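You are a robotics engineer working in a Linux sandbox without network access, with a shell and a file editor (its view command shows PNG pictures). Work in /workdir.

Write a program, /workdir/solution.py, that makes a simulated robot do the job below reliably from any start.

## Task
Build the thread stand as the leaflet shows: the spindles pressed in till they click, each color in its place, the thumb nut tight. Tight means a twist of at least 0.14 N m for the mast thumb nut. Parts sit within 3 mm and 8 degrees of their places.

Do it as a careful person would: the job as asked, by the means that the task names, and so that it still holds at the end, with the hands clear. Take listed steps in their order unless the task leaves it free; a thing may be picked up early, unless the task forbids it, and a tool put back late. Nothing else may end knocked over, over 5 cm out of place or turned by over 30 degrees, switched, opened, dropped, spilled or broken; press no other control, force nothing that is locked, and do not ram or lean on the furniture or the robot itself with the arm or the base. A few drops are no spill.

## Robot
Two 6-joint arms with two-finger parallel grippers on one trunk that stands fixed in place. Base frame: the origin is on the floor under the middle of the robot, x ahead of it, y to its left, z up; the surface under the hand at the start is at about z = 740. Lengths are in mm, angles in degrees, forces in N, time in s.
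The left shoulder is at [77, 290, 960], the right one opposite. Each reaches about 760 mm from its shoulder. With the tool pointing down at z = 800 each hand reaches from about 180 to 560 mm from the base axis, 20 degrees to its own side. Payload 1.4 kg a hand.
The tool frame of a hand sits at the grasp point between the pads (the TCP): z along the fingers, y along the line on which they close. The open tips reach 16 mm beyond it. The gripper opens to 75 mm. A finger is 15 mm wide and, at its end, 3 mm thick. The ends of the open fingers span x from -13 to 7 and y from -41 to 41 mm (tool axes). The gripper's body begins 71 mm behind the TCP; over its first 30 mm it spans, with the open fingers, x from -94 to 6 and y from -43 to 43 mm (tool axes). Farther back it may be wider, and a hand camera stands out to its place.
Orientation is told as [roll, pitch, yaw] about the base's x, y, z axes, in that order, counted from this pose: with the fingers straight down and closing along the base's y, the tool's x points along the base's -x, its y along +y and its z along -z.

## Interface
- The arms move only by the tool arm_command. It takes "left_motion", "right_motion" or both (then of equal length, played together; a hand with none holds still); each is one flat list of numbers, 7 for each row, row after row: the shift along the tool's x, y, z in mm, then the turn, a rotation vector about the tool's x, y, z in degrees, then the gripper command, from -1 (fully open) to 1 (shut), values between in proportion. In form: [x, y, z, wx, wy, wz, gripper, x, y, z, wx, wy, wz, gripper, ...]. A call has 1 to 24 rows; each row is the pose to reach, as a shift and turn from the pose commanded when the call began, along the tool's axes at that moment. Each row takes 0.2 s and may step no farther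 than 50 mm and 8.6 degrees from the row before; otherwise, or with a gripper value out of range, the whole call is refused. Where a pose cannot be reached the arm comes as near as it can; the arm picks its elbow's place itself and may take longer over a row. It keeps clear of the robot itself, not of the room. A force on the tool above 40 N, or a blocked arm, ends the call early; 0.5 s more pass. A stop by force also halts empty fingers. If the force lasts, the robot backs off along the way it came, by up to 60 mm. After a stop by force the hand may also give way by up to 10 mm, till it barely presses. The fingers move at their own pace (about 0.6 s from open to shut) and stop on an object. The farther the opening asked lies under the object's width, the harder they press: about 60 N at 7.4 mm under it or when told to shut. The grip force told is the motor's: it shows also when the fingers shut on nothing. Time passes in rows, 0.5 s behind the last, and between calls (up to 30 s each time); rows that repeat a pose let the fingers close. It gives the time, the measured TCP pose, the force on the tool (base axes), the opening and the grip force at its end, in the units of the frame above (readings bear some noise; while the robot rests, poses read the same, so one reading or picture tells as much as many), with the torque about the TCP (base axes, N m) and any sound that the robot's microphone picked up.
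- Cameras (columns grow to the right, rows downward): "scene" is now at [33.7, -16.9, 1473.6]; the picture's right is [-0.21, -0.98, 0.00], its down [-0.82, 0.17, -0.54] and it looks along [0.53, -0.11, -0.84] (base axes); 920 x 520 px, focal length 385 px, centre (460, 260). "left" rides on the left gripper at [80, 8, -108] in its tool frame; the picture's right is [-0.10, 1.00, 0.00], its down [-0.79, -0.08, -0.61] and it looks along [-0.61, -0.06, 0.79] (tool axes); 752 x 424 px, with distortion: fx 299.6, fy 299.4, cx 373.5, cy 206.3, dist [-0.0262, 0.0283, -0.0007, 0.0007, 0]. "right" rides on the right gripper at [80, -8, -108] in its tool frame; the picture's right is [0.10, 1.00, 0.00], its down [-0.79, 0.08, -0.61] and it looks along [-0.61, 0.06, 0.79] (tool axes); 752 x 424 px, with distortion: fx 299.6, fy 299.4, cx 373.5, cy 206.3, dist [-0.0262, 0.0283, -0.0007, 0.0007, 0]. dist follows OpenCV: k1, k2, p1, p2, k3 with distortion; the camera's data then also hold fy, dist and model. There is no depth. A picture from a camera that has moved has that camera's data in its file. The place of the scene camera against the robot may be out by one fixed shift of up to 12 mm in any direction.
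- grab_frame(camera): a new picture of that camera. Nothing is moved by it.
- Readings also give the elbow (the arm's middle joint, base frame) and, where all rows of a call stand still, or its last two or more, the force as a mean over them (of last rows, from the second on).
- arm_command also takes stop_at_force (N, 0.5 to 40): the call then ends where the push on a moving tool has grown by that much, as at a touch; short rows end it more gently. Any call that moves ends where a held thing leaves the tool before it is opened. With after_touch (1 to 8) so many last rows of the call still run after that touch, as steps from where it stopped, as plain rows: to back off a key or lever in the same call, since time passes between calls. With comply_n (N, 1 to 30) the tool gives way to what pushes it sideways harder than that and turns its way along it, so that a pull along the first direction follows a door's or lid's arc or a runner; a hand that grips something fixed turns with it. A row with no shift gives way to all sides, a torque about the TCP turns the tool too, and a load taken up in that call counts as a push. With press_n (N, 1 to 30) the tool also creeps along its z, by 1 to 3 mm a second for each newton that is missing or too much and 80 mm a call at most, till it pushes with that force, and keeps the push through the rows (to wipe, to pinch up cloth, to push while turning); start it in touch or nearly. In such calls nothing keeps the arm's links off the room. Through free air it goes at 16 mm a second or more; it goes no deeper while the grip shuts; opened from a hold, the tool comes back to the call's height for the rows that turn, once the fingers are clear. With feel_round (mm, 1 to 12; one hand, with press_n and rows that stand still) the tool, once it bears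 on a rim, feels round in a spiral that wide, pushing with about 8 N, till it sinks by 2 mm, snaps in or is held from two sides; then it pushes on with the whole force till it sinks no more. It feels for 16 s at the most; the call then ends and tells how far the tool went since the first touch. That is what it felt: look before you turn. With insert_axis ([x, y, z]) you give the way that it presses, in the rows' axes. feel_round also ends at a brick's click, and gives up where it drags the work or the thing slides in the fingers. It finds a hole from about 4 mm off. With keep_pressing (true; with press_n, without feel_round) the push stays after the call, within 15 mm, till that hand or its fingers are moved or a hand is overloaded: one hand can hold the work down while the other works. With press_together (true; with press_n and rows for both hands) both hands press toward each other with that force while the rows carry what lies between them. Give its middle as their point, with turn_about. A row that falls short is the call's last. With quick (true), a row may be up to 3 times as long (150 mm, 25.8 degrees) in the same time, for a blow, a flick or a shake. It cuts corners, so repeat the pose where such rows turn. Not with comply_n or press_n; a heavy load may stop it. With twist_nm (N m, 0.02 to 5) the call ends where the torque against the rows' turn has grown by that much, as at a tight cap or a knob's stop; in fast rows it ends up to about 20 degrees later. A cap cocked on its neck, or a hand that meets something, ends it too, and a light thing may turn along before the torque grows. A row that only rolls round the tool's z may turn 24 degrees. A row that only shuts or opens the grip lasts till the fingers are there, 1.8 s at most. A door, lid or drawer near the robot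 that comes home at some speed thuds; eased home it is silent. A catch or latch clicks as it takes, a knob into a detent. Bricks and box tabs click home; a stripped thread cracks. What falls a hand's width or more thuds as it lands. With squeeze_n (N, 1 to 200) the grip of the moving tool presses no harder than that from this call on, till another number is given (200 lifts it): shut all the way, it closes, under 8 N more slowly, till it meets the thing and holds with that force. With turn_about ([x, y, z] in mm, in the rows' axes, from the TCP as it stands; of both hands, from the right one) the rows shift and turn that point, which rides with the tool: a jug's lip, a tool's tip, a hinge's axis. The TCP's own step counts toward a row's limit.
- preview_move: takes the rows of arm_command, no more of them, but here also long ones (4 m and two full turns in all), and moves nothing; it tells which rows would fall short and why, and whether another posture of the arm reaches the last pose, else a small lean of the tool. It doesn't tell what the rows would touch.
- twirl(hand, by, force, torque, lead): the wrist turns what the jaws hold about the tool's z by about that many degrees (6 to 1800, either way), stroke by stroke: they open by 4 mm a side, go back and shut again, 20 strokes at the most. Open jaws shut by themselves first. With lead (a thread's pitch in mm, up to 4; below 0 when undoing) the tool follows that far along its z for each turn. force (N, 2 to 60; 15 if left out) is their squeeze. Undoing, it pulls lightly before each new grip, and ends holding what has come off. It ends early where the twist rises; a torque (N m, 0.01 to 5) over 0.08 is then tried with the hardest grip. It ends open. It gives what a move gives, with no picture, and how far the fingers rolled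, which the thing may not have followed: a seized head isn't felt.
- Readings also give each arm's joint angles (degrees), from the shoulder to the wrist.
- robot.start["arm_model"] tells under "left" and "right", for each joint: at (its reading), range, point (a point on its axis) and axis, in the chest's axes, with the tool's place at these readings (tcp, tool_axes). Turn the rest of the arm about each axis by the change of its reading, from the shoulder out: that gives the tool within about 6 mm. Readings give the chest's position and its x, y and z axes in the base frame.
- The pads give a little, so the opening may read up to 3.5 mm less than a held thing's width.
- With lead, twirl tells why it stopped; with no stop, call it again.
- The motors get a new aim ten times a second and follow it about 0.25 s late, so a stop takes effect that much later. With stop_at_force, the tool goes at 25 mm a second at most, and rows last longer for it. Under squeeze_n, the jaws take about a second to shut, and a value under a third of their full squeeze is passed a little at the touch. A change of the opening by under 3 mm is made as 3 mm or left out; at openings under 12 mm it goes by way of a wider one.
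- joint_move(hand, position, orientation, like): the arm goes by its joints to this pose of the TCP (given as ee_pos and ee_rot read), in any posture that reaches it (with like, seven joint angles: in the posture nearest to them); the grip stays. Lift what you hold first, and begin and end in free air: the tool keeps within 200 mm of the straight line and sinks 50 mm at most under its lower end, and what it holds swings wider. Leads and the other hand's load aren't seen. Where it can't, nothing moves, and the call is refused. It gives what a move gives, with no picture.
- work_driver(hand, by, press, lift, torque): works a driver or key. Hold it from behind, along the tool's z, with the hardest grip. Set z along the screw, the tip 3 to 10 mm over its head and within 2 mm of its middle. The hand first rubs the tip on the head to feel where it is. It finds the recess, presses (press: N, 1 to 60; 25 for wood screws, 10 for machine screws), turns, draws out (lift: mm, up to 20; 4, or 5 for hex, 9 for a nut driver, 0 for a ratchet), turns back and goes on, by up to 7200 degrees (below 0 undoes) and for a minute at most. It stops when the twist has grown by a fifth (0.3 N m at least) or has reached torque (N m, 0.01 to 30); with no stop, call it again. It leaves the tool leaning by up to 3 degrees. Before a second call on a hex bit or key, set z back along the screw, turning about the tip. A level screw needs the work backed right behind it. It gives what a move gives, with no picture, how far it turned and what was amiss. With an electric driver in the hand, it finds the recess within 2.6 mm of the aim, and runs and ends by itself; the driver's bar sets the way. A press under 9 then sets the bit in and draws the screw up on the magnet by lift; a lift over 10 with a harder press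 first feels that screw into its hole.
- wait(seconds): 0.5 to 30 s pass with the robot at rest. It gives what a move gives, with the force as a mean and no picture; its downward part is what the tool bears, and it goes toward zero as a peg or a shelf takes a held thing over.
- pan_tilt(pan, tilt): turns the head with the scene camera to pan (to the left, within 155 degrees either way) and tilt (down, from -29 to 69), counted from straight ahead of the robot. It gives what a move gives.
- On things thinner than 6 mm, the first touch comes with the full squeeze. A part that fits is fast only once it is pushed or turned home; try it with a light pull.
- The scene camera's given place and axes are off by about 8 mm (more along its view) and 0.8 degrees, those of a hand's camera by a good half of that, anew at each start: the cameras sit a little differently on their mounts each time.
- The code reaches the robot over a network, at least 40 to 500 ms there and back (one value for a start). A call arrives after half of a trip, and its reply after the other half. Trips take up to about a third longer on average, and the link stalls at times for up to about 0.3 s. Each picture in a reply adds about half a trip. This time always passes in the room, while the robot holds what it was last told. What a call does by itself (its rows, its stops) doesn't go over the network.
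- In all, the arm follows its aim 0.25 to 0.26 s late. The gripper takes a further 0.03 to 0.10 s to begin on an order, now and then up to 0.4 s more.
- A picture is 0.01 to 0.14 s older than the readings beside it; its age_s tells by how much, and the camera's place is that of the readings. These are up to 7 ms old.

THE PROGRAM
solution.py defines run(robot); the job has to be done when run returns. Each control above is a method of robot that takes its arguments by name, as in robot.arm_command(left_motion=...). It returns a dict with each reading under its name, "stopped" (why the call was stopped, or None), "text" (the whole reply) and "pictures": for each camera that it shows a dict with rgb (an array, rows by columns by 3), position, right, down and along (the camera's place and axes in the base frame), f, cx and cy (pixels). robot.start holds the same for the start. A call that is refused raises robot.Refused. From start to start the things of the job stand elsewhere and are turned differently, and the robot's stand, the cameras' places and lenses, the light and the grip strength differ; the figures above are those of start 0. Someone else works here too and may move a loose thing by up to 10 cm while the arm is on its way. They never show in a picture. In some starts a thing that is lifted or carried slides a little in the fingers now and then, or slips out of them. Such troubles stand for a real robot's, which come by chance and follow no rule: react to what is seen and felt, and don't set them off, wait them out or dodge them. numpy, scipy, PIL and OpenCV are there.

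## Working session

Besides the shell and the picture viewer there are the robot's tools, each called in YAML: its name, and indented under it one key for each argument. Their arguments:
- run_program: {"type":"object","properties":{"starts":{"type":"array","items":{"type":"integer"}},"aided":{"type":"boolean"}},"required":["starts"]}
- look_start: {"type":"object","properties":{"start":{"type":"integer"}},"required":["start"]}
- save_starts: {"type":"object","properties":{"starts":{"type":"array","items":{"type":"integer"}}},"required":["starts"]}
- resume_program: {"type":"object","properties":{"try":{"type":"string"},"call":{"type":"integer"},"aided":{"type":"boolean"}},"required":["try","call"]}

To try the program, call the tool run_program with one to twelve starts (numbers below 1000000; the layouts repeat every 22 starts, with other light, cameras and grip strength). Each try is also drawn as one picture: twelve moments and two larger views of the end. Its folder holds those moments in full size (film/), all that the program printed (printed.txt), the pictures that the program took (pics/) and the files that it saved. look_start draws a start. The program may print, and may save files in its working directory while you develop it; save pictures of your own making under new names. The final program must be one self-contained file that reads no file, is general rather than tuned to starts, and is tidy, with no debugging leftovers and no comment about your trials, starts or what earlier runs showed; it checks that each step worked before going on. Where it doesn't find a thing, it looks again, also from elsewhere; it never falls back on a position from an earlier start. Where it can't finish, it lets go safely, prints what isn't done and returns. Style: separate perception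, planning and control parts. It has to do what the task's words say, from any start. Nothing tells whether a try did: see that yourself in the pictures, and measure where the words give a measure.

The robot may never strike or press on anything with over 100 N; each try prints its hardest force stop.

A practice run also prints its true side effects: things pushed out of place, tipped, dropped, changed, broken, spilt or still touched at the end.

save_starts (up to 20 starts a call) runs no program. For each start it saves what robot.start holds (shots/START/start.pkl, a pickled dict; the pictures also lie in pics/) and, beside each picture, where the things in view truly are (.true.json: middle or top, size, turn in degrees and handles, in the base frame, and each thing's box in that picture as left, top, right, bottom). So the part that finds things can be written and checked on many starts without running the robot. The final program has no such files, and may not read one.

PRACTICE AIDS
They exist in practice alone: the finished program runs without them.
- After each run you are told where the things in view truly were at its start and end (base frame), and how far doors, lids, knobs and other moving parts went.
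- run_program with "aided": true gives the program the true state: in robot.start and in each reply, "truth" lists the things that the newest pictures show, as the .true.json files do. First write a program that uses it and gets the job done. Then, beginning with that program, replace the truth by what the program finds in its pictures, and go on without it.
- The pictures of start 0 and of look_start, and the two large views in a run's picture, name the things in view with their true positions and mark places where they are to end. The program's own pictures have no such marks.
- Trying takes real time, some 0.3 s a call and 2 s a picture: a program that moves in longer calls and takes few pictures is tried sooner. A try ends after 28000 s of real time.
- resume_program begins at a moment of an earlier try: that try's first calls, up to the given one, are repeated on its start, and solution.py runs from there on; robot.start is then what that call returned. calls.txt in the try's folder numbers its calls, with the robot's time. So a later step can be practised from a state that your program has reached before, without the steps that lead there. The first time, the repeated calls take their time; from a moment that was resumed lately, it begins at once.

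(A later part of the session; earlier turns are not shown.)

```bash
cd /workdir && ls -la . src dev runs && wc -l src/*.py && cat src/a_geometry.py src/b_kinematics.py
```

```text
.:
total 44
drwxr-xr-x  9 agent agent 4096 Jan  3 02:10 .
drwxr-xr-x 22 root  root  4096 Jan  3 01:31 ..
drwxr-xr-x  3 agent agent 4096 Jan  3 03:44 dev
drwxr-xr-x  2 agent agent 4096 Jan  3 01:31 pics
drwxr-xr-x 14 agent agent 4096 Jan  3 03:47 runs
drwxr-xr-x 30 agent agent 4096 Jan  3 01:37 shots
-rw-r--r--  1 agent agent  893 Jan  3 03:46 solution.py
drwxr-xr-x  3 agent agent 4096 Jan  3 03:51 src
drwxr-xr-x  3 agent agent 4096 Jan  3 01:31 start0
-rw-r--r--  1 agent agent 1051 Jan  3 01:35 tab.py
drwxr-xr-x  2 agent agent 4096 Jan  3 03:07 v

dev:
total 476
drwxr-xr-x 3 agent agent   4096 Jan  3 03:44 .
drwxr-xr-x 9 agent agent   4096 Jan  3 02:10 ..
drwxr-xr-x 2 agent agent   4096 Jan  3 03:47 __pycache__
-rw-r--r-- 1 agent agent   1873 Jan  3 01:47 ba0.py
-rw-r--r-- 1 agent agent   3380 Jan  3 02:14 cal.py
-rw-r--r-- 1 agent agent 161710 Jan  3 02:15 cal0.pkl
-rw-r--r-- 1 agent agent 229783 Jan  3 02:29 cal1.pkl
-rw-r--r-- 1 agent agent   1575 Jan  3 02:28 cal2.py
-rw-r--r-- 1 agent agent   1171 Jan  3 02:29 cal3.py
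-rw-r--r-- 1 agent agent   1662 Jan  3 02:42 cal4.py
-rw-r--r-- 1 agent agent   1852 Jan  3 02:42 cal5.py
-rw-r--r-- 1 agent agent   1831 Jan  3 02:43 cal6.py
-rw-r--r-- 1 agent agent   2598 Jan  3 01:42 ctl.py
-rw-r--r-- 1 agent agent   3473 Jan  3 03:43 dbg.py
-rw-r--r-- 1 agent agent   3047 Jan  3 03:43 dims.py
-rw-r--r-- 1 agent agent   2868 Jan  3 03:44 dims2.py
-rw-r--r-- 1 agent agent   1706 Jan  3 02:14 fingers.py
-rw-r--r-- 1 agent agent    775 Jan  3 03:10 fr.py
-rw-r--r-- 1 agent agent   3430 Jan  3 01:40 kin.py
-rw-r--r-- 1 agent agent   3327 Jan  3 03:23 lab.py
-rw-r--r-- 1 agent agent   1014 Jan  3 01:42 mont.py
-rw-r--r-- 1 agent agent    449 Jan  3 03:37 st.py
-rw-r--r-- 1 agent agent    618 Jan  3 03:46 t.py
-rw-r--r-- 1 agent agent    828 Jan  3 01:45 vis.py

runs:
total 56
drwxr-xr-x 14 agent agent 4096 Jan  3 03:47 .
drwxr-xr-x  9 agent agent 4096 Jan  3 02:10 ..
drwxr-xr-x  4 agent agent 4096 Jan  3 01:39 003_start0
drwxr-xr-x  4 agent agent 4096 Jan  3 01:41 004_start20
drwxr-xr-x  4 agent agent 4096 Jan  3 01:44 005_start20
drwxr-xr-x  4 agent agent 4096 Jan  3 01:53 006_start11
drwxr-xr-x  4 agent agent 4096 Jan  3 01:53 006_start20
drwxr-xr-x  4 agent agent 4096 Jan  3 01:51 006_start7
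drwxr-xr-x  4 agent agent 4096 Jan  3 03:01 007_start3
drwxr-xr-x  4 agent agent 4096 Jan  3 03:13 008_start20
drwxr-xr-x  4 agent agent 4096 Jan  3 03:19 009_start20
drwxr-xr-x  4 agent agent 4096 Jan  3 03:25 010_start20
drwxr-xr-x  4 agent agent 4096 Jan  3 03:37 011_start20
drwxr-xr-x  4 agent agent 4096 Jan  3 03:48 012_start20

src:
total 84
drwxr-xr-x 3 agent agent  4096 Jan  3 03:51 .
drwxr-xr-x 9 agent agent  4096 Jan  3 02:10 ..
drwxr-xr-x 2 agent agent  4096 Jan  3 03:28 __pycache__
-rw-r--r-- 1 agent agent  3769 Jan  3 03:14 a_geometry.py
-rw-r--r-- 1 agent agent  2869 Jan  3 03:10 b_kinematics.py
-rw-r--r-- 1 agent agent  5946 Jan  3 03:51 c_shapes.py
-rw-r--r-- 1 agent agent  8823 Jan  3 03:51 c_things.py
-rw-r--r-- 1 agent agent 10837 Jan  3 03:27 d_fitting.py
-rw-r--r-- 1 agent agent  5783 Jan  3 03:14 e_calibration.py
-rw-r--r-- 1 agent agent  1747 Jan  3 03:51 f_world.py
-rw-r--r-- 1 agent agent  9490 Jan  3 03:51 g_planning.py
-rw-r--r-- 1 agent agent  5325 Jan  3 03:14 h_control.py
  136 src/a_geometry.py
   55 src/b_kinematics.py
  128 src/c_shapes.py
  179 src/c_things.py
  214 src/d_fitting.py
  117 src/e_calibration.py
   49 src/f_world.py
  192 src/g_planning.py
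  135 src/h_control.py
 1205 total
import numpy as np
from scipy.spatial.transform import Rotation

# ======================================================================== geometry
# Poses are 4x4 matrices, or arrays of them. Lengths are in mm, angles in degrees.

X, Y, Z = np.eye(3)
DOWN = np.diag([-1.0, 1.0, -1.0])


def turn(vector):
    vector = np.radians(vector)
    return Rotation.from_rotvec(vector.reshape(-1, 3)).as_matrix().reshape(*vector.shape, 3)


def turn_about(axis, angle):
    return turn(np.asarray(angle, float)[..., None] * axis)


def turn_of(R):
    return np.degrees(Rotation.from_matrix(R.reshape(-1, 3, 3)).as_rotvec()).reshape(R.shape[:-1])


def pose(R=np.eye(3), p=(0, 0, 0)):
    p = np.asarray(p, float)
    T = np.zeros((*np.broadcast_shapes(R.shape[:-2], p.shape[:-1]), 4, 4))
    T[..., :3, :3], T[..., :3, 3], T[..., 3, 3] = R, p, 1
    return T


def at(*p):
    return pose(p=p)


def axes_of(T):
    return T[..., :3, :3]


def place_of(T):
    return T[..., :3, 3]


def axis_of(T):
    return T[..., :3, 2]


def inverse(T):
    R = np.swapaxes(axes_of(T), -1, -2)
    return pose(R, -(R @ T[..., :3, 3:])[..., 0])


def apply(T, points):
    """One pose applied to any array of points, or many poses to one point or one list of points."""
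    points = np.asarray(points, float)
    origin = place_of(T)[..., None, :] if T.ndim > 2 and points.ndim > 1 else place_of(T)
    return points @ np.swapaxes(axes_of(T), -1, -2) + origin


def shifted(T, by):
    return pose(axes_of(T), place_of(T) + by)


def pivoted(T, R, pivot):
    return pose(R, pivot - R @ pivot) @ T


def nudged(T, twist):
    """T shifted by twist[:3] and turned about its own origin by twist[3:], in the outer axes."""
    return pose(turn(twist[..., 3:]) @ axes_of(T), place_of(T) + twist[..., :3])


def difference(T, start):
    """The twist that nudges start into T."""
    rotation = turn_of(axes_of(T) @ np.swapaxes(axes_of(start), -1, -2))
    return np.concatenate([place_of(T) - place_of(start), rotation], -1)


def between(start, end, step=10.0, step_angle=3.0):
    """Poses on the straight way from start to end, without start."""
    twist = difference(end, start)
    count = int(np.ceil(max(norm(twist[:3]) / step, norm(twist[3:]) / step_angle, 1)))
    return nudged(start, np.outer(np.arange(1, count + 1) / count, twist))


def norm(v):
    return np.linalg.norm(v, axis=-1)


def unit(v):
    v = np.asarray(v, float)
    return v / np.maximum(norm(v)[..., None], 1e-9)


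def heading(angle):
    angle = np.radians(angle)
    return np.stack([np.cos(angle), np.sin(angle), 0 * angle], -1)


def bearing(v):
    return np.degrees(np.arctan2(v[..., 1], v[..., 0]))


def wrapped(angle):
    return (angle + 180) % 360 - 180


def angle_between(a, b):
    return np.degrees(np.arccos(np.clip((unit(a) * unit(b)).sum(-1), -1, 1)))


def swing(a, b):
    """The shortest rotation that takes direction a to direction b."""
    axis = np.cross(a, b)
    if norm(axis) < 1e-9:
        axis = np.cross(a, X if abs(unit(a)[0]) < 0.9 else Y)
    return turn(unit(axis) * angle_between(a, b))


def skew(v):
    return np.cross(np.eye(3), np.asarray(v)[..., None, :])


def grid(*ranges):
    """All combinations of the values, as one flat array for each range."""
    return [values.ravel() for values in np.meshgrid(*ranges, indexing="ij")]


def steps(reach, step):
    """Values a step apart that cover -reach to reach, 0 among them."""
    count = int(round(reach / step))
    return step * np.arange(-count, count + 1.0)


def tool_pose(p, azimuth=0.0, tilt=0.0, roll=0.0):
    """The tool at p, its fingers tilted from straight down toward azimuth, then rolled about them."""
    return pose(turn_about(Z, azimuth) @ turn_about(-Y, tilt) @ DOWN @ turn_about(Z, roll), p)
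import numpy as np
from a_geometry import *

# ======================================================================== kinematics


class Chain:
    """The joints of one arm in the robot's base frame. side is 1 for the left arm, -1 for the right."""

    LIMITS = np.array([(-148, 173), (-88, 118), (2, 175), (-88, 88), (2, 178), (-118, 118)], float)
    HOME = np.array([0, 0, 90, 90, 90, 0], float)
    UPPER_ARM, FOREARM, WRIST = 264.0, np.hypot(245, 60), 74.0
    STRAIGHT = np.degrees(np.arctan2(60, 245))
    WRIST_IN_TOOL = np.array([-44, 0, -166.3])

    def __init__(self, side):
        self.side = side
        self.points = np.array([(60, 0, 920), (80, 0, 960), (80, 0, 1224), (325, 0, 1284),
                                (325, 0, 1210), (325, 0, 1210)]) + 300 * side * Y
        self.axes = np.array([-side * Z, Y, Y, Y, side * X, side * Z])
        self.tool = pose(DOWN, (281, 300 * side, 1043.7))

    def forward(self, q):
        """The tool's pose, and a point on each joint's axis with that axis."""
        T = pose(p=np.zeros((*q.shape[:-1], 3)))
        points, axes = [], []
        for j, (point, axis) in enumerate(zip(self.points, self.axes)):
            points.append(apply(T, point))
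            axes.append(axes_of(T) @ axis)
            R = turn_about(axis, q[..., j] - self.HOME[j])
            T = T @ pose(R, point - R @ point)
        return T @ self.tool, np.stack(points, -2), np.stack(axes, -2)

    def solve(self, T):
        """The joint angles for these tool poses; out of reach, the elbow's angle falls below its range."""
        wrist = apply(T, self.WRIST_IN_TOOL) - self.points[1] + 20 * X
        azimuth = bearing(wrist)
        M = turn_about(Z, -azimuth) @ axes_of(T) @ DOWN
        lean = np.degrees(np.arcsin(np.clip(-M[..., 1, 2], -1, 1)))
        pitch = np.arctan2(M[..., 0, 2], M[..., 2, 2])
        roll = np.degrees(np.arctan2(M[..., 1, 0], M[..., 1, 1]))
        out = norm(wrist[..., :2]) - 20 + self.WRIST * np.sin(pitch)
        up = wrist[..., 2] + self.WRIST * np.cos(pitch)
        a, b, span = self.UPPER_ARM, self.FOREARM, np.hypot(out, up)
        bend = np.arccos(np.clip((span ** 2 - a * a - b * b) / (2 * a * b), -1, 1))
        shoulder = 90 - np.degrees(np.arctan2(up, out) + np.arctan2(b * np.sin(bend), a + b * np.cos(bend)))
        elbow = np.degrees(bend) + self.STRAIGHT
        hand = wrapped(np.degrees(pitch) + 180 - shoulder - elbow)
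        elbow = np.where(span > a + b, a + b - span, elbow)
        return np.stack([-self.side * azimuth, shoulder, elbow, hand, 90 + self.side * lean, self.side * roll], -1)

    def slack(self, q):
        """How many degrees the postures keep from the joints' limits and from a straight elbow."""
        room = np.minimum(q - self.LIMITS[:, 0], self.LIMITS[:, 1] - q).min(-1)
        return np.minimum(room, (q[..., 2] - self.STRAIGHT) / 3)
```

```bash
cd /workdir && cat src/c_shapes.py src/c_things.py
```

```text
from functools import cached_property, lru_cache
import numpy as np
from scipy.spatial import ConvexHull
from a_geometry import *

# ======================================================================== shapes


class Shape:
    """A rigid thing: the edges that show in pictures and the convex solids that fill it."""

    def __init__(self):
        self.lines, self.rims, self.flanks, self.solids, self.corners = [], [], [], [], []

    def hull(self, points):
        points = np.asarray(points, float)
        planes = ConvexHull(points).equations
        self.solids.append(planes[np.unique(planes.round(3), axis=0, return_index=True)[1]])
        self.corners.append(points)
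        return self

    def block(self, xs, ys, zs, frame=np.eye(4)):
        return self.hull(apply(frame, np.transpose(grid(xs, ys, zs))))

    def rod(self, a, b, radius):
        frame = pose(swing(Z, np.subtract(b, a)), a)
        return self.hull(apply(frame, [radius * heading(angle) + z * Z for z in (0, norm(np.subtract(b, a)))
                                       for angle in range(0, 360, 45)]))

    def outline(self, points, closed=True):
        points = np.asarray(points, float)
        self.lines += list(zip(points, np.roll(points, -1, 0)))[:None if closed else -1]
        return self

    def rectangle(self, xs, ys, z):
        return self.outline([(xs[i], ys[j], z) for i, j in ((0, 0), (0, 1), (1, 1), (1, 0))])

    def box(self, xs, ys, zs, foot=True):
        for z in zs[0 if foot else 1:]:
            self.rectangle(xs, ys, z)
        for x, y in zip(*grid(xs, ys)):
            self.outline([(x, y, z) for z in zs], closed=False)
        return self.block(xs, ys, zs)

    def rim(self, radius, z, centre=(0, 0)):
        self.rims.append((np.array([*centre, z], float), radius))
        return self

    def frustum(self, low, high, centre=(0, 0), rims=(True, True)):
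        """A round solid about z between two (radius, z) sections."""
        for section, shows in zip((low, high), rims):
            if shows:
                self.rim(*section, centre)
        self.flanks.append((np.array([*centre, 0.0]), low, high))
        return self.hull([r * heading(a) + (*centre, z) for r, z in (low, high) for a in range(0, 360, 24)])

    def edges(self, eye, spacing):
        """Points on the edges and on the outline as seen from eye, and their directions."""
        lines = list(self.lines)
        for centre, (r0, z0), (r1, z1) in self.flanks:
            sight = eye - centre
            reach = (r0 + (r1 - r0) * (sight[2] - z0) / (z1 - z0)) / max(norm(sight[:2]), 1e-6)
            if abs(reach) < 1:
                for out in heading(bearing(sight) + np.degrees(np.arccos(reach)) * np.array([-1, 1])):
                    lines.append((centre + r0 * out + z0 * Z, centre + r1 * out + z1 * Z))
        points, directions = [np.zeros((0, 3))], [np.zeros((0, 3))]
        for a, b in lines:
            length = norm(b - a)
            count = int(np.clip(length / spacing, 1, 24 + length / 8))
            points.append(a + np.outer((np.arange(count) + 1) / (count + 1), b - a))
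            directions.append(np.tile((b - a) / length, (count, 1)))
        for centre, radius in self.rims:
            angles = np.linspace(0, 360, int(np.clip(6.3 * radius / spacing, 10, 60)), endpoint=False)
            points.append(centre + radius * heading(angles))
            directions.append(heading(angles + 90))
        return np.concatenate(points), np.concatenate(directions)

    def hides(self, eye, points, margin=-0.5):
        """Which of the points lie behind a solid, grown by margin, as seen from eye."""
        hidden = np.zeros(len(points), bool)
        for planes in self.solids:
            outside = planes[:, :3] @ eye + planes[:, 3] - margin
            rate = (points - eye) @ planes[:, :3].T
            reach = -outside / np.where(np.abs(rate) < 1e-9, 1e-9, rate)
            enter = np.where(rate < 0, reach, 0).max(1)
            hidden |= enter < np.where(rate >= 0, reach, 1).min(1).clip(max=1)
        return hidden

    @cached_property
    def samples(self):
        """The solids' corners, and points between them on the surface."""
        between_corners = []
        for corners in self.corners:
            for face in ConvexHull(corners).simplices:
                for a, b in zip(corners[face], corners[np.roll(face, 1)]):
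                    between_corners.append(np.linspace(a, b, min(int(norm(b - a) / 9) + 2, 60)))
        points = np.concatenate(between_corners)
        return np.concatenate([*self.corners, points[np.unique((points / 11).round(), axis=0, return_index=True)[1]]])

    @cached_property
    def bounds(self):
        return self.samples.min(0), self.samples.max(0)

    @cached_property
    def middle(self):
        return np.mean(self.bounds, 0)

    @cached_property
    def radius(self):
        return norm(self.samples - self.middle).max()

    def distance(self, points):
        """About how far the points lie outside, never too much."""
        return np.min([(points @ planes[:, :3].T + planes[:, 3]).max(-1) for planes in self.solids], 0)

    def gaps(self, poses, other, where, enough=25.0):
        """The room between this shape at each of the poses and the other shape, up to enough."""
        relative = inverse(where) @ poses
        gaps = np.full(len(poses), enough)
        near = other.distance(apply(relative, self.middle)) < self.radius + enough
        if near.any():
            for a, b, T in ((self, other, relative[near]), (other, self, inverse(relative[near]))):
                points = apply(T.astype(np.float32), a.samples)
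                close = ((points > b.bounds[0] - enough) & (points < b.bounds[1] + enough)).all(-1)
                distances = np.full(close.shape, enough)
                distances[close] = b.distance(points[close])
                gaps[near] = np.minimum(gaps[near], distances.min(1))
        return gaps
from functools import lru_cache
import numpy as np
from a_geometry import *
from c_shapes import *

# ======================================================================== the gripper and the kit

FULL_OPENING = 75.0


def camera_mount(side):
    along, right = unit([-0.6093, -0.06 * side, 0.7906]), unit([-0.0977 * side, 0.9952, 0])
    down = unit(np.cross(along, right))
    return pose(np.c_[np.cross(down, along), down, along], (81.2, 7.3 * side, -107.9))


def finger_outline(opening):
    """The edges of the fingers that the hand's camera sees clearly, in the tool's frame."""
    corners = np.array([(8.4, 22.3, -48), (7.3, 7.8, -10.7), (7.6, 2.85, 15.8), (7.6, 0, 15.8), (-6, 0, 14.8),
                        (-43.6, 1.8, -30)]) + opening / 2 * Y
    return Shape().outline(corners, closed=False).outline(corners * (1, -1, 1), closed=False)


def gripper_shape(opening):
    """The fingers and the gripper's body, in the tool's frame."""
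    sections = [((-6, 7.5), 3, 15.7), ((-27.5, 7.5), 8, -10.5), ((-64, 8.5), 25, -54)]
    shape = Shape()
    for side in (-1, 1):
        for pair in zip(sections, sections[1:]):
            shape.hull([(x, side * (opening / 2 + y), z) for xs, thick, z in pair for x in xs for y in (0, thick)])
    shape.block((-94, 9), (-opening / 2 - 26, opening / 2 + 26), (-75, -54))
    return shape.block((-94, 9), (-46, 46), (-100, -66))


@lru_cache(None)
def hand_shape(side, opening):
    """All that moves with the tool and may hit things, with some room to spare round the camera and the wrist."""
    shape, mount = gripper_shape(opening), camera_mount(side)
    shape.block((-17, 17), (-17, 17), (-26, 5), mount).rod((-20, 0, -135), apply(mount, -12 * Z), 9)
    return shape.rod((-44, 0, -100), (-44, 0, -140), 40).rod((-44, 0, -135), (-44, 0, -200), 88)


# The world's frame lies on the parts board, under the middle of the base as it is laid out;
# x points away from the robot. The base's own frame starts out the same.
TABLE = -11.0
BOARD_X, BOARD_Y = (-76.3, 183.0), (-359.7, 359.7)
RACK_SEATS = [at(-31.5, y, 16.0) for y in (168.0, 210.0, 252.0)]
MAST_ON_BEARERS = pose(turn_about(X, 90), (133.5, 290.5, 14.0))
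BAR_ON_BEARERS = at(153.0, -200.0, 8.0)

SPINDLE_SEATS = [at(-25.5, y, 18.0) for y in (75.0, 0.0, -75.0)]
BOBBIN_SEAT, PIN_TOP = at(38.5, -80.0, 22.0), 39.5
MAST_SEAT, SOCKET_TOP = at(38.5, 0.0, 10.0), 40.0
SPINDLE_FOOT, SPINDLE_TOP, COLLAR, FLANGE = -14.0, 74.0, 4.0, 4.0
MAST_SHOULDER, TENON_TOP, STUD_TOP, BAR_THICKNESS = 191.0, 198.0, 211.0, 8.0


def base_shape():
    shape = Shape().box((-56.5, 18.2), (-109.8, 109.8), (2.7, 18)).box((18.2, 56), (-109.8, 109.8), (2.7, 9.7))
    for seat in SPINDLE_SEATS:
        shape.rim(4.25, 18, seat[:2, 3])
    shape.box((25.6, 51.4), (-12.9, 12.9), (9.7, SOCKET_TOP)).rectangle((32.1, 44.9), (-6.4, 6.4), SOCKET_TOP)
    pin = BOBBIN_SEAT[:2, 3]
    return shape.frustum((7.8, 9.7), (7.8, 22), pin).frustum((2.65, 22), (2.65, PIN_TOP), pin)


def bar_shape():
    shape = Shape().box((-9, 9), (-88, 88), (0, BAR_THICKNESS)).rectangle((-4.35, 4.35), (-4.35, 4.35), BAR_THICKNESS)
    for root, eye in ((75, 75), (-12, 0), (-75, -75)):
        shape.rod((-9, root, 4), (-59, eye, 4), 1.3).rod((-64, eye, 2.8), (-64, eye, 5.2), 6.2)
        shape.rim(6, 4.5, (-64, eye)).rim(4, 4.5, (-64, eye))
    return shape


BASE = base_shape()
BOARD = Shape().box(BOARD_X, BOARD_Y, (TABLE, -0.2), foot=False).box((-43.4, -19.4), (150.2, 270.1), (0, 15.8))
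BEARERS = Shape()
for bearer_xs, bearer_y in (((118, 149), 245), ((118, 149), 135), ((125, 168), -155), ((125, 168), -245)):
    BEARERS.block(bearer_xs, (bearer_y - 3.5, bearer_y + 3.5), (0, 8))
TABLE_TOP = Shape().block((-900, 900), (-1200, 1200), (TABLE - 100, TABLE))


def support_level(point):
    on_board = BOARD_X[0] < point[0] < BOARD_X[1] and BOARD_Y[0] < point[1] < BOARD_Y[1]
    return 0.0 if on_board else TABLE


class Grip:
    """A way to hold a part: the point on it that lies depth beyond the TCP, and the tool's angles in the part's frame.

    With a lean, the fingers close aslant: such a grip is only good for moving the part to a handier place.
    """

    def __init__(self, point, width, depth, tilt, lean=0.0, azimuth=0.0, cost=0.0, exact=True):
        R = turn_about(Z, azimuth) @ turn_about(X, lean) @ turn_about(-Y, tilt) @ DOWN
        self.tool, self.point = pose(R, point) @ at(0, 0, -depth), np.asarray(point, float)
        self.width, self.cost, self.exact = width, cost, exact and lean == 0


def over_tips(height, depth, tilt):
    """The point on a part's axis at which a grip keeps the fingertips at this height."""
    return Z * (height + (15.7 - depth) * abs(np.cos(np.radians(tilt))) + 7.5 * abs(np.sin(np.radians(tilt))))


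def tilt_cost(tilt, best=35):
    return ((tilt - best) / 25) ** 2 if 0 <= tilt <= 70 else 4.0


class Kind:
    """A sort of part. symmetry counts the turns about its axis that leave it the same; rests are the tilts it lies at."""

    def __init__(self, name, shape, grips, squeeze, play, rests, symmetry=36):
        self.name, self.shape, self.grips, self.squeeze, self.play, self.rests = name, shape, grips, squeeze, play, rests
        self.round = symmetry > 4
        self.turns = pose(turn_about(Z, np.arange(symmetry) * 360 / symmetry))

    def resting(self, point, tilt, azimuth):
        """The pose of such a part on a level support at point."""
        R = turn_about(Z, azimuth) @ turn_about(Y, tilt)
        lowest = (self.shape.samples @ R.T)[:, 2].min()
        return pose(R, np.array(point, float) - (R @ self.shape.middle) * (1, 1, 0) - lowest * Z)


LOW_TILTS, ALL_TILTS = range(0, 66, 5), range(-170, 181, 10)
STEEP_TILTS = [tilt for tilt in ALL_TILTS if tilt not in LOW_TILTS]

BOBBIN = Kind(
    "bobbin",
    Shape().frustum((10.25, 0), (10.25, 1)).frustum((9.8, 1), (9.8, 10.6), rims=(False, False))
    .frustum((10.25, 10.6), (10.25, 11.6)).rim(3.1, 0).rim(3.1, 11.6),
    [Grip(over_tips(1, 11, tilt), 20.5, 11, tilt, cost=tilt_cost(tilt, 25)) for tilt in LOW_TILTS]
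    + [Grip(5.8 * Z, 20.5, 9, tilt, cost=3) for tilt in ALL_TILTS],
    squeeze=20, play=7, rests=(0, 90))
NUT = Kind(
    "thumb nut",
    Shape().frustum((7, 0), (7, 5)).frustum((14.4, 5), (14.4, 14), rims=(True, False))
    .frustum((14.4, 14), (13.6, 15), rims=(False, True)).rim(3.9, 15).rim(3.9, 0),
    [Grip(over_tips(2, 10, tilt), 28, 10, tilt, cost=tilt_cost(tilt)) for tilt in LOW_TILTS]
    + [Grip(10 * Z, 28, depth, tilt, cost=3) for tilt in ALL_TILTS for depth in (6, 12.5)],
    squeeze=25, play=7, rests=(0, 90))
HOLDER = Kind(
    "cone holder",
    Shape().frustum((21, 0), (21, FLANGE)).frustum((11.25, FLANGE), (9.85, 26.3), rims=(True, False))
    .frustum((9.85, 26.3), (8.5, 28.6), rims=(False, True)).rim(5.1, 28.6).rim(5.1, 0),
    [Grip(over_tips(height, depth, tilt), 21, depth, tilt, cost=tilt_cost(tilt) + cost)
     for tilt in LOW_TILTS for height, depth, cost in ((7, 6, 0), (13, 10, 2))]
    + [Grip(19 * Z, 21, 8, tilt, cost=3) for tilt in ALL_TILTS]
    + [Grip(23 * Z, 21, 10, tilt, lean, cost=3 + abs(lean) / 10) for tilt in range(44, 66, 3)
       for lean in (-40, -30, -20, 20, 30, 40)],
    squeeze=20, play=6, rests=(0, 115))
CONE = Kind(
    "cone",
    Shape().frustum((22.1, 4.3), (16.6, 54), rims=(True, False)).frustum((16.6, 54), (15, 57), rims=(False, True))
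    .frustum((9.7, 57), (9.7, 62)).rim(7.3, 62).frustum((14.5, 0), (14.5, 4.3), rims=(True, False)).rim(12, 0),
    [Grip(height * Z, 45 - 0.22 * height, 4, tilt, cost=tilt_cost(tilt)) for tilt in [*LOW_TILTS, *STEEP_TILTS]
     for height in (30, 40)],
    squeeze=25, play=8, rests=(0, 96.3))
SPINDLE = Kind(
    "spindle",
    Shape().frustum((4, -12.7), (4, 0)).frustum((8, 0), (8, COLLAR)).frustum((4, COLLAR), (4, 72), rims=(True, False))
    .frustum((4, 72), (2.2, SPINDLE_TOP), rims=(False, True)),
    [Grip(height * Z, 8, 4, tilt, cost=tilt_cost(tilt) + cost) for tilt in range(15, 66, 5)
     for height, cost in ((38, 0), (52, 0.5))]
    + [Grip(30 * Z, 8, 12.5, tilt, cost=4) for tilt in ALL_TILTS],
    squeeze=60, play=8, rests=(93,))
MAST = Kind(
    "mast",
    Shape().box((-6, 6), (-6, 6), (1, MAST_SHOULDER)).box((-4, 4), (-4, 4), (MAST_SHOULDER, TENON_TOP))
    .frustum((2.9, TENON_TOP), (2.9, STUD_TOP)),
    [Grip(height * Z, 12 + abs(twist) / 8, depth, tilt, azimuth=twist,
          cost=(tilt - 60) ** 2 / 600 + abs(twist) / 8 + abs(height - 85) / 40 + depth / 8)
     for tilt in range(50, 131, 10) for height in (75, 95, 130) for depth in (5, 10)
     for twist in (-40, -30, -20, -10, 0, 10, 20, 30, 40)],
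    squeeze=60, play=6, rests=(90,), symmetry=4)
BAR = Kind(
    "guide bar",
    bar_shape(),
    [Grip((-24, -8.4, 4), 2.5, 9, tilt, azimuth=-13.5, cost=tilt_cost(tilt)) for tilt in LOW_TILTS],
    squeeze=50, play=8, rests=(0,), symmetry=1)
```

```bash
cd /workdir && cat src/d_fitting.py src/e_calibration.py src/f_world.py
```

```text
import cv2
import numpy as np
from a_geometry import *

# ======================================================================== perception: pictures and shape fitting


class View:
    """A picture, the pose of its camera, and what is known to stand in front of the things."""

    def __init__(self, picture):
        self.rgb = picture["rgb"].astype(np.float32)
        self.light = cv2.GaussianBlur(self.rgb ** 2 / 160, (0, 0), 0.7)
        self.focal = np.array([picture["f"], picture.get("fy", picture["f"])])
        self.centre = np.array([picture["cx"], picture["cy"]]) - 0.5
        self.distortion = picture.get("dist", np.zeros(5))
        axes = np.c_[picture["right"], picture["down"], picture["along"]]
        self.camera = pose(turn(turn_of(axes)), picture["position"])
        self.blocked = np.zeros(self.rgb.shape[:2], np.uint8)
        self._edge_maps = None

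    @property
    def eye(self):
        return self.camera[:3, 3]

    def _distorted(self, xy):
        k1, k2, p1, p2, k3 = self.distortion
        x, y = xy[..., 0], xy[..., 1]
        r2 = np.minimum(x * x + y * y, 4)
        gain = 1 + r2 * (k1 + r2 * (k2 + r2 * k3))
        return np.stack([x * gain + 2 * p1 * x * y + p2 * (r2 + 2 * x * x),
                         y * gain + 2 * p2 * x * y + p1 * (r2 + 2 * y * y)], -1)

    def local(self, points):
        return (np.asarray(points, float) - self.eye) @ self.camera[:3, :3]

    def project(self, points):
        p = self.local(points)
        return self.centre + self.focal * self._distorted((p[..., :2] / np.maximum(p[..., 2:], 1)).clip(-20, 20))

    def ray(self, pixels):
        seen = (np.asarray(pixels, float) - self.centre) / self.focal
        xy = seen
        for _ in range(6):
            xy = xy + seen - self._distorted(xy)
        return unit(np.concatenate([xy, np.ones_like(xy[..., :1])], -1)) @ self.camera[:3, :3].T

    def on_level(self, pixels, z):
        ray = self.ray(pixels)
        return self.eye + ray * ((z - self.eye[2]) / np.minimum(ray[..., 2:], -1e-3))

    def scale(self, point):
        """Pixels per mm at this point."""
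        return self.focal[0] / max(self.local(point)[2], 20)

    def silhouette(self, shape, T, grow=0):
        mask = np.zeros_like(self.blocked)
        for corners in shape.corners:
            points = apply(T, corners)
            if (self.local(points)[:, 2] > 10).all():
                cv2.fillConvexPoly(mask, cv2.convexHull(np.rint(self.project(points)).astype(np.int32)), 1)
        return cv2.dilate(mask, np.ones((2 * grow + 1,) * 2, np.uint8))

    def is_free(self, pixels):
        height, width = self.blocked.shape
        u, v = np.rint(pixels).astype(int).T
        inside = (u > 2) & (v > 2) & (u < width - 3) & (v < height - 3)
        return inside & (self.blocked[v.clip(0, height - 1), u.clip(0, width - 1)] == 0)

    def colours(self, pixels):
        pixels = np.asarray(pixels, np.float32)
        grid = pixels.reshape(len(pixels), -1, 2)
        values = cv2.remap(self.light, grid, None, cv2.INTER_LINEAR, borderMode=cv2.BORDER_REPLICATE)
        return values.reshape(*pixels.shape[:-1], 3)

    def edge_maps(self):
        """For eight directions, how clear an edge runs across that direction near each pixel (0 to 1)."""
        if self._edge_maps is None:
            image = np.log(cv2.GaussianBlur(self.rgb, (0, 0), 1.0) + 40)
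            du, dv = (cv2.Sobel(image, cv2.CV_32F, i, 1 - i, scale=1 / 8) for i in (1, 0))
            uu, uv, vv = (du * du).sum(2), (du * dv).sum(2), (dv * dv).sum(2)
            maps = []
            for angle in np.arange(8) * np.pi / 8:
                c, s = np.float32(np.cos(angle)), np.float32(np.sin(angle))
                across = c * c * uu + 2 * c * s * uv + s * s * vv
                clear = np.maximum(4 * across - 3 * (uu + vv), 0) / (uu + vv + 0.05 ** 2)
                maps.append(cv2.GaussianBlur(clear, (0, 0), 1.0))
            self._edge_maps = np.array(maps)
        return self._edge_maps


def visible_edges(view, shape, T, others=(), gap=3.0):
    """Edge points of the shape at T that show in the view: own coordinates, pixels, pixel normals."""
    eye = apply(inverse(T), view.eye)
    points, directions = shape.edges(eye, gap / view.scale(T[:3, 3]))
    world = apply(T, points)
    pixels = view.project(world)
    keep = view.is_free(pixels) & (view.local(world)[:, 2] > 20)
    keep[keep] = ~shape.hides(eye, points[keep])
    for other, where in others:
        to_other = inverse(where)
        keep[keep] = ~other.hides(apply(to_other, view.eye), apply(to_other, world[keep]), margin=0.3)
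    along = unit(view.project(world[keep] + 0.1 * directions[keep] @ T[:3, :3].T) - pixels[keep])
    return points[keep], pixels[keep], along[:, ::-1] * (-1, 1)


def edge_candidates(view, pixels, normals, reach, count=4):
    """The clearest edges along each normal: their offsets in pixels and their clearness (0 to 1)."""
    offsets = np.arange(-reach - 1, reach + 1.1, 0.5)
    line = pixels[:, None] + offsets[None, :, None] * normals[:, None]
    aside = normals[:, None, ::-1] * (-1.2, 1.2)
    left, middle, right = (view.colours(line + k * aside) for k in (-1, 0, 1))
    profile = (left + middle + right) / 3
    slope = np.linalg.norm(profile[:, 2:] - profile[:, :-2], axis=2)
    sideways = np.linalg.norm(right - left, axis=2)[:, 1:-1] / 2.4
    contrast = np.maximum(slope - sideways, 0) / (profile[:, 1:-1].mean(2) + 15)
    before, here, after = slope[:, :-2], slope[:, 1:-1], slope[:, 2:]
    clear = (contrast ** 2 / (contrast ** 2 + 0.09 ** 2))[:, 1:-1] * ((here > before) & (here >= after))
    exact = offsets[2:-2] + 0.25 * ((after - before) / np.maximum(2 * here - before - after, 1e-6)).clip(-1, 1)
    best = np.argsort(-clear, axis=1)[:, :count]
    return np.take_along_axis(exact, best, 1), np.take_along_axis(clear, best, 1)


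def pixel_rates(view, T, points, normals):
    """How far the points move along their normals, in pixels, for each part of a twist of T."""
    arms = points @ T[:3, :3].T
    p = view.local(arms + T[:3, 3])
    n = normals * view.focal / p[:, 2:]
    rate = np.c_[n, -(n * p[:, :2]).sum(1) / p[:, 2]] @ view.camera[:3, :3].T
    return np.c_[rate, np.radians(np.cross(arms, rate))]


def best_shift(view, pixels, normals, reach, stride=1):
    """The shift of the picture points that lays them best on edges, and the mean clearness there."""
    maps = view.edge_maps()
    steps = np.arange(-reach, reach + 1, stride)
    bins = np.rint(np.arctan2(normals[:, 1], normals[:, 0]) * 8 / np.pi).astype(int) % 8
    u, v = np.rint(pixels).astype(int).T
    u = (u[:, None, None] + steps[None, None]).clip(0, maps.shape[2] - 1)
    v = (v[:, None, None] + steps[None, :, None]).clip(0, maps.shape[1] - 1)
    score = (maps[bins[:, None, None], v, u] * (view.blocked[v, u] == 0)).mean(0)
    row, column = np.unravel_index(score.argmax(), score.shape)
    return np.array([steps[column], steps[row]], float), float(score.max())


def slid(view, T, shift, about=None):
    """T moved across the line of sight, so that its picture moves by shift."""
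    point = T[:3, 3] if about is None else about
    return shifted(T, view.camera[:3, :2] @ (shift / view.scale(point)))


def best_starts(view, shape, starts, reach, stride=1, others=(), gap=3.0):
    """The poses, each slid to where its edges match best, the best match first."""
    scored = []
    for T in starts:
        points, pixels, normals = visible_edges(view, shape, T, others, gap)
        shift, score = best_shift(view, pixels, normals, reach, stride) if len(points) else (np.zeros(2), 0)
        scored.append((score, slid(view, T, shift, apply(T, points.mean(0)) if len(points) else None)))
    return [T for _, T in sorted(scored, key=lambda pair: -pair[0])]


def certainty(shift, angle):
    """The information matrix of a pose known within these spreads (numbers or triples)."""
    return np.diag(np.r_[np.ones(3) / shift, np.ones(3) / angle] ** 2)


class Fit:
    """Fitted numbers, with the pictures' evidence on them and, for each body, its pose and the share of edges found."""

    def __init__(self, values, evidence, poses, supports, counts):
        self.values, self.evidence, self.poses, self.supports, self.counts = values, evidence, poses, supports, counts
        self.T, self.count = poses[0], sum(counts)
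        self.support = np.dot(supports, counts) / max(self.count, 1)


def fit_bodies(views, bodies, values, prior, others=(), blurs=(4, 2, 1, 0.6), gap=3.0):
    """Changes the values till the bodies' edges lie on those in the views; the prior holds them near 0.

    A body is a shape, its pose when the values are 0, and the matrix that makes its twist of the values.
    """
    for blur in blurs:
        placed = [(shape, nudged(T, basis @ values)) for shape, T, basis in bodies]
        rates, offsets, clear, owners = [np.zeros((0, len(values)))], [np.zeros((0, 4))], [np.zeros((0, 4))], []
        for view in views:
            for i, (shape, T) in enumerate(placed):
                points, pixels, normals = visible_edges(view, shape, T, [*others, *placed[:i], *placed[i + 1:]], gap)
                if len(points):
                    found = edge_candidates(view, pixels, normals, int(2.5 * blur + 1.5))
                    rates.append(pixel_rates(view, T, points, normals) @ bodies[i][2])
                    offsets.append(found[0])
                    clear.append(found[1])
                    owners += [i] * len(points)
        rates, offsets, clear = map(np.concatenate, (rates, offsets, clear))
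        change = np.zeros(len(values))
        for _ in range(5):
            miss = offsets - (rates @ change)[:, None]
            likely = clear * np.exp(-0.5 * (miss / blur) ** 2)
            share = likely / (likely.sum(1, keepdims=True) + 0.15)
            weighted = rates.T * share.sum(1) / (blur ** 2 * (1 + len(rates) / 150))
            evidence = weighted @ rates
            wanted = (share * offsets).sum(1) / (share.sum(1) + 1e-9)
            change = np.linalg.solve(evidence + prior, weighted @ wanted - prior @ values)
        values = values + change
    found = (clear * np.exp(-0.5 * (miss / 0.8) ** 2)).max(1)
    owners = np.array(owners, int)
    counts = np.bincount(owners, minlength=len(bodies))
    supports = np.bincount(owners, found, len(bodies)) / np.maximum(counts, 1)
    return Fit(values, evidence, [nudged(T, basis @ values) for _, T, basis in bodies], supports, counts)


def fit_shape(views, shape, start, prior, others=(), expected=None, blurs=(4, 2, 1, 0.6), gap=3.0):
    """Fits one shape from start on; the prior holds it near the expected pose."""
    expected = start if expected is None else expected
    return fit_bodies(views, [(shape, expected, np.eye(6))], difference(start, expected), prior, others, blurs, gap)
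import numpy as np
from a_geometry import *
from b_kinematics import *
from c_things import *
from d_fitting import *

# ======================================================================== perception: where a hand truly is


class Calibration:
    """Turns an arm's readings into its true pose in the stand's frame.

    A Kalman filter over the arm's errors. Its last six states hold what is left over near the latest posture.
    """

    LOCAL_SPAN = 30.0

    def __init__(self, chain, robot_base, q):
        self.chain, self.robot_base = chain, robot_base
        self.posture, self.anchor, self.play = q, q, np.zeros(6)
        count = self.features(q).shape[-1]
        self.mean, self.covariance = np.zeros(count), np.eye(count)

    def follow(self, q):
        """Keeps track of the side of its backlash that each joint lies on."""
        self.play = np.clip(self.play + (q - self.posture) / 0.2, -1, 1)
        self.posture = q

    def features(self, q):
        """For each error of the arm, the twist that one standard deviation of it gives the tool."""
        T, points, axes = self.chain.forward(q)
        p = place_of(T)[..., None, :]
        same = np.broadcast_to(np.eye(3), axes_of(T).shape)

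        def shifts(directions):
            return np.concatenate([directions, 0 * directions], -1)

        def turns(about, through):
            return np.concatenate([np.radians(np.cross(about, p - through)), about], -1)

        joints = turns(axes, points)
        waves = [size * joints * wave(np.radians(rate * q))[..., None]
                 for rate, size in ((2, 0.6), (4, 0.2)) for wave in (np.sin, np.cos)]
        stretch = [3.0 * shifts(same) * (p - (450, 0, 880))[..., i, None] / 100 for i in range(3)]
        rows = [2.5 * joints, 15.0 * shifts(same), turns(same, points[..., :1, :]), *waves, *stretch,
                2.0 * shifts(np.swapaxes(axes_of(T), -1, -2)), 0.07 * joints * self.play[:, None],
                0.9 * shifts(same), 0.15 * turns(same, p)]
        rows = np.concatenate(rows, -2).reshape(*q.shape[:-1], -1, 2, 3) @ axes_of(self.robot_base).T
        return np.swapaxes(rows.reshape(*q.shape[:-1], -1, 6), -1, -2)

    def _kept(self, q):
        """For each state, how much of it still holds at this posture."""
        kept = np.ones((*q.shape[:-1], len(self.mean)))
        kept[..., -6:] = np.exp(-norm(q - self.anchor) / self.LOCAL_SPAN)[..., None]
        return kept

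    def error(self, q):
        return (self.features(q) @ (self.mean * self._kept(q))[..., None])[..., 0]

    def true_pose(self, reading):
        return nudged(self.robot_base @ reading, self.error(self.chain.solve(reading)))

    def reading_for(self, T):
        """The reading at which the tool truly is at T."""
        to_robot = inverse(self.robot_base)
        reading = to_robot @ nudged(T, -self.error(self.posture))
        for _ in range(3):
            q = self.chain.solve(reading)
            q[..., 2] = np.maximum(q[..., 2], self.chain.STRAIGHT)
            reading = to_robot @ nudged(T, -self.error(q))
        return reading

    def spread(self):
        """Moves the filter on to the present posture, and gives the covariance of the tool's twist there."""
        kept = self._kept(self.posture) * np.r_[np.ones(len(self.mean) - 6), np.full(6, 0.97)]
        self.mean = self.mean * kept
        self.covariance = self.covariance * np.outer(kept, kept) + np.diag(1 - kept ** 2)
        self.anchor = self.posture
        features = self.features(self.posture)
        return features @ self.covariance @ features.T

    def learn(self, twist, evidence):
        """Takes in a twist of the tool that was fitted with spread() as its prior and this evidence."""
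        features = self.features(self.posture)
        prior = np.linalg.inv(features @ self.covariance @ features.T)
        gain = self.covariance @ features.T @ prior
        self.mean = self.mean + gain @ twist
        self.covariance = self.covariance - gain @ (np.linalg.inv(prior) - np.linalg.inv(prior + evidence)) @ gain.T


def find_camera_mount(view, side, opening):
    """Where the camera sits on the gripper, from the fingers in its picture; None if they don't show well."""
    view.camera = camera_mount(side)
    outline = finger_outline(opening)
    starts = [at(*axis_of(view.camera) * depth) for depth in range(-15, 16, 3)]
    start = best_starts(view, outline, starts, reach=30, stride=2)[0]
    fit = fit_shape([view], outline, start, certainty(5, 0.4), expected=np.eye(4))
    return inverse(fit.T) @ view.camera if fit.support > 0.6 else None


def fit_stand(view, tool, spread, others):
    """Fits the stand in a hand's picture. Gives the twist that corrects the tool, its evidence and the fit."""
    lever = -np.block([[np.eye(3), np.radians(skew(place_of(tool)))], [np.zeros((3, 3)), np.eye(3)]])
    covariance = lever @ spread @ lever.T
    prior, sight = np.linalg.inv(covariance), axis_of(view.camera)
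    shift, angle = np.sqrt(np.trace(spread[:3, :3]) / 3), np.sqrt(np.trace(spread[3:, 3:]) / 3)
    starts, blurs = [np.eye(4)], (3, 2, 1, 0.6)
    if shift > 2 or angle > 0.5:
        depths, rolls = grid(steps(2 * shift, 8), steps(2 * angle, 2.5))
        starts = [shifted(pivoted(np.eye(4), turn(sight * roll), view.eye), sight * depth)
                  for depth, roll in zip(depths, rolls)]
        reach = min(int(5 * shift + 12 * angle), 70)
        starts = best_starts(view, STAND, starts, reach, stride=2 + reach // 40, others=others, gap=7)[:3]
        blurs = (6, 4, 3, 2, 1, 0.6)
    fit = max((fit_shape([view], STAND, start, prior, others, np.eye(4), blurs) for start in starts),
              key=lambda fit: fit.support)
    return difference(inverse(fit.T) @ tool, tool), lever.T @ fit.evidence @ lever, fit
import numpy as np
from a_geometry import *
from c_things import *

# ======================================================================== what is known of the room


class Part:
    """One part of the kit. T is its pose; doubt says within how many mm that is known; seat is its pose on the base."""

    def __init__(self, kind, T=None, doubt=12.0, colour=None):
        self.kind, self.shape, self.T, self.doubt, self.colour = kind, kind.shape, T, doubt, colour
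        self.name = f"{colour} {kind.name}" if colour else kind.name
        self.seat = None

    @property
    def middle(self):
        return apply(self.T, self.shape.middle)


class World:
    def __init__(self):
        self.base = np.eye(4)
        self.base_covariance = np.diag([0.3, 0.3, 0.1]) ** 2
        self.parts = []
        self.fixtures = []

    def move_base(self, base):
        self.base = base
        for part in self.parts:
            if part.seat is not None:
                part.T = base @ part.seat

    def base_was_touched(self):
        self.base_covariance = self.base_covariance + np.diag([1.5, 1.5, 0.7]) ** 2

    def placed(self, *without):
        return [part for part in self.parts if part.T is not None and part not in without]

    def occluders(self, *without):
        return [(part.shape, part.T) for part in self.placed(*without)]

    def supports(self):
        return [(TABLE_TOP, np.eye(4)), (BOARD, np.eye(4)), (BEARERS, np.eye(4))]

    def obstacles(self, *without):
        """Shapes, their poses, and how much extra room to leave them."""
        return ([(BASE, self.base, 0.0)] + [(shape, np.eye(4), 0.0) for shape in self.fixtures]
                + [(part.shape, part.T, part.doubt) for part in self.placed(*without)])
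```

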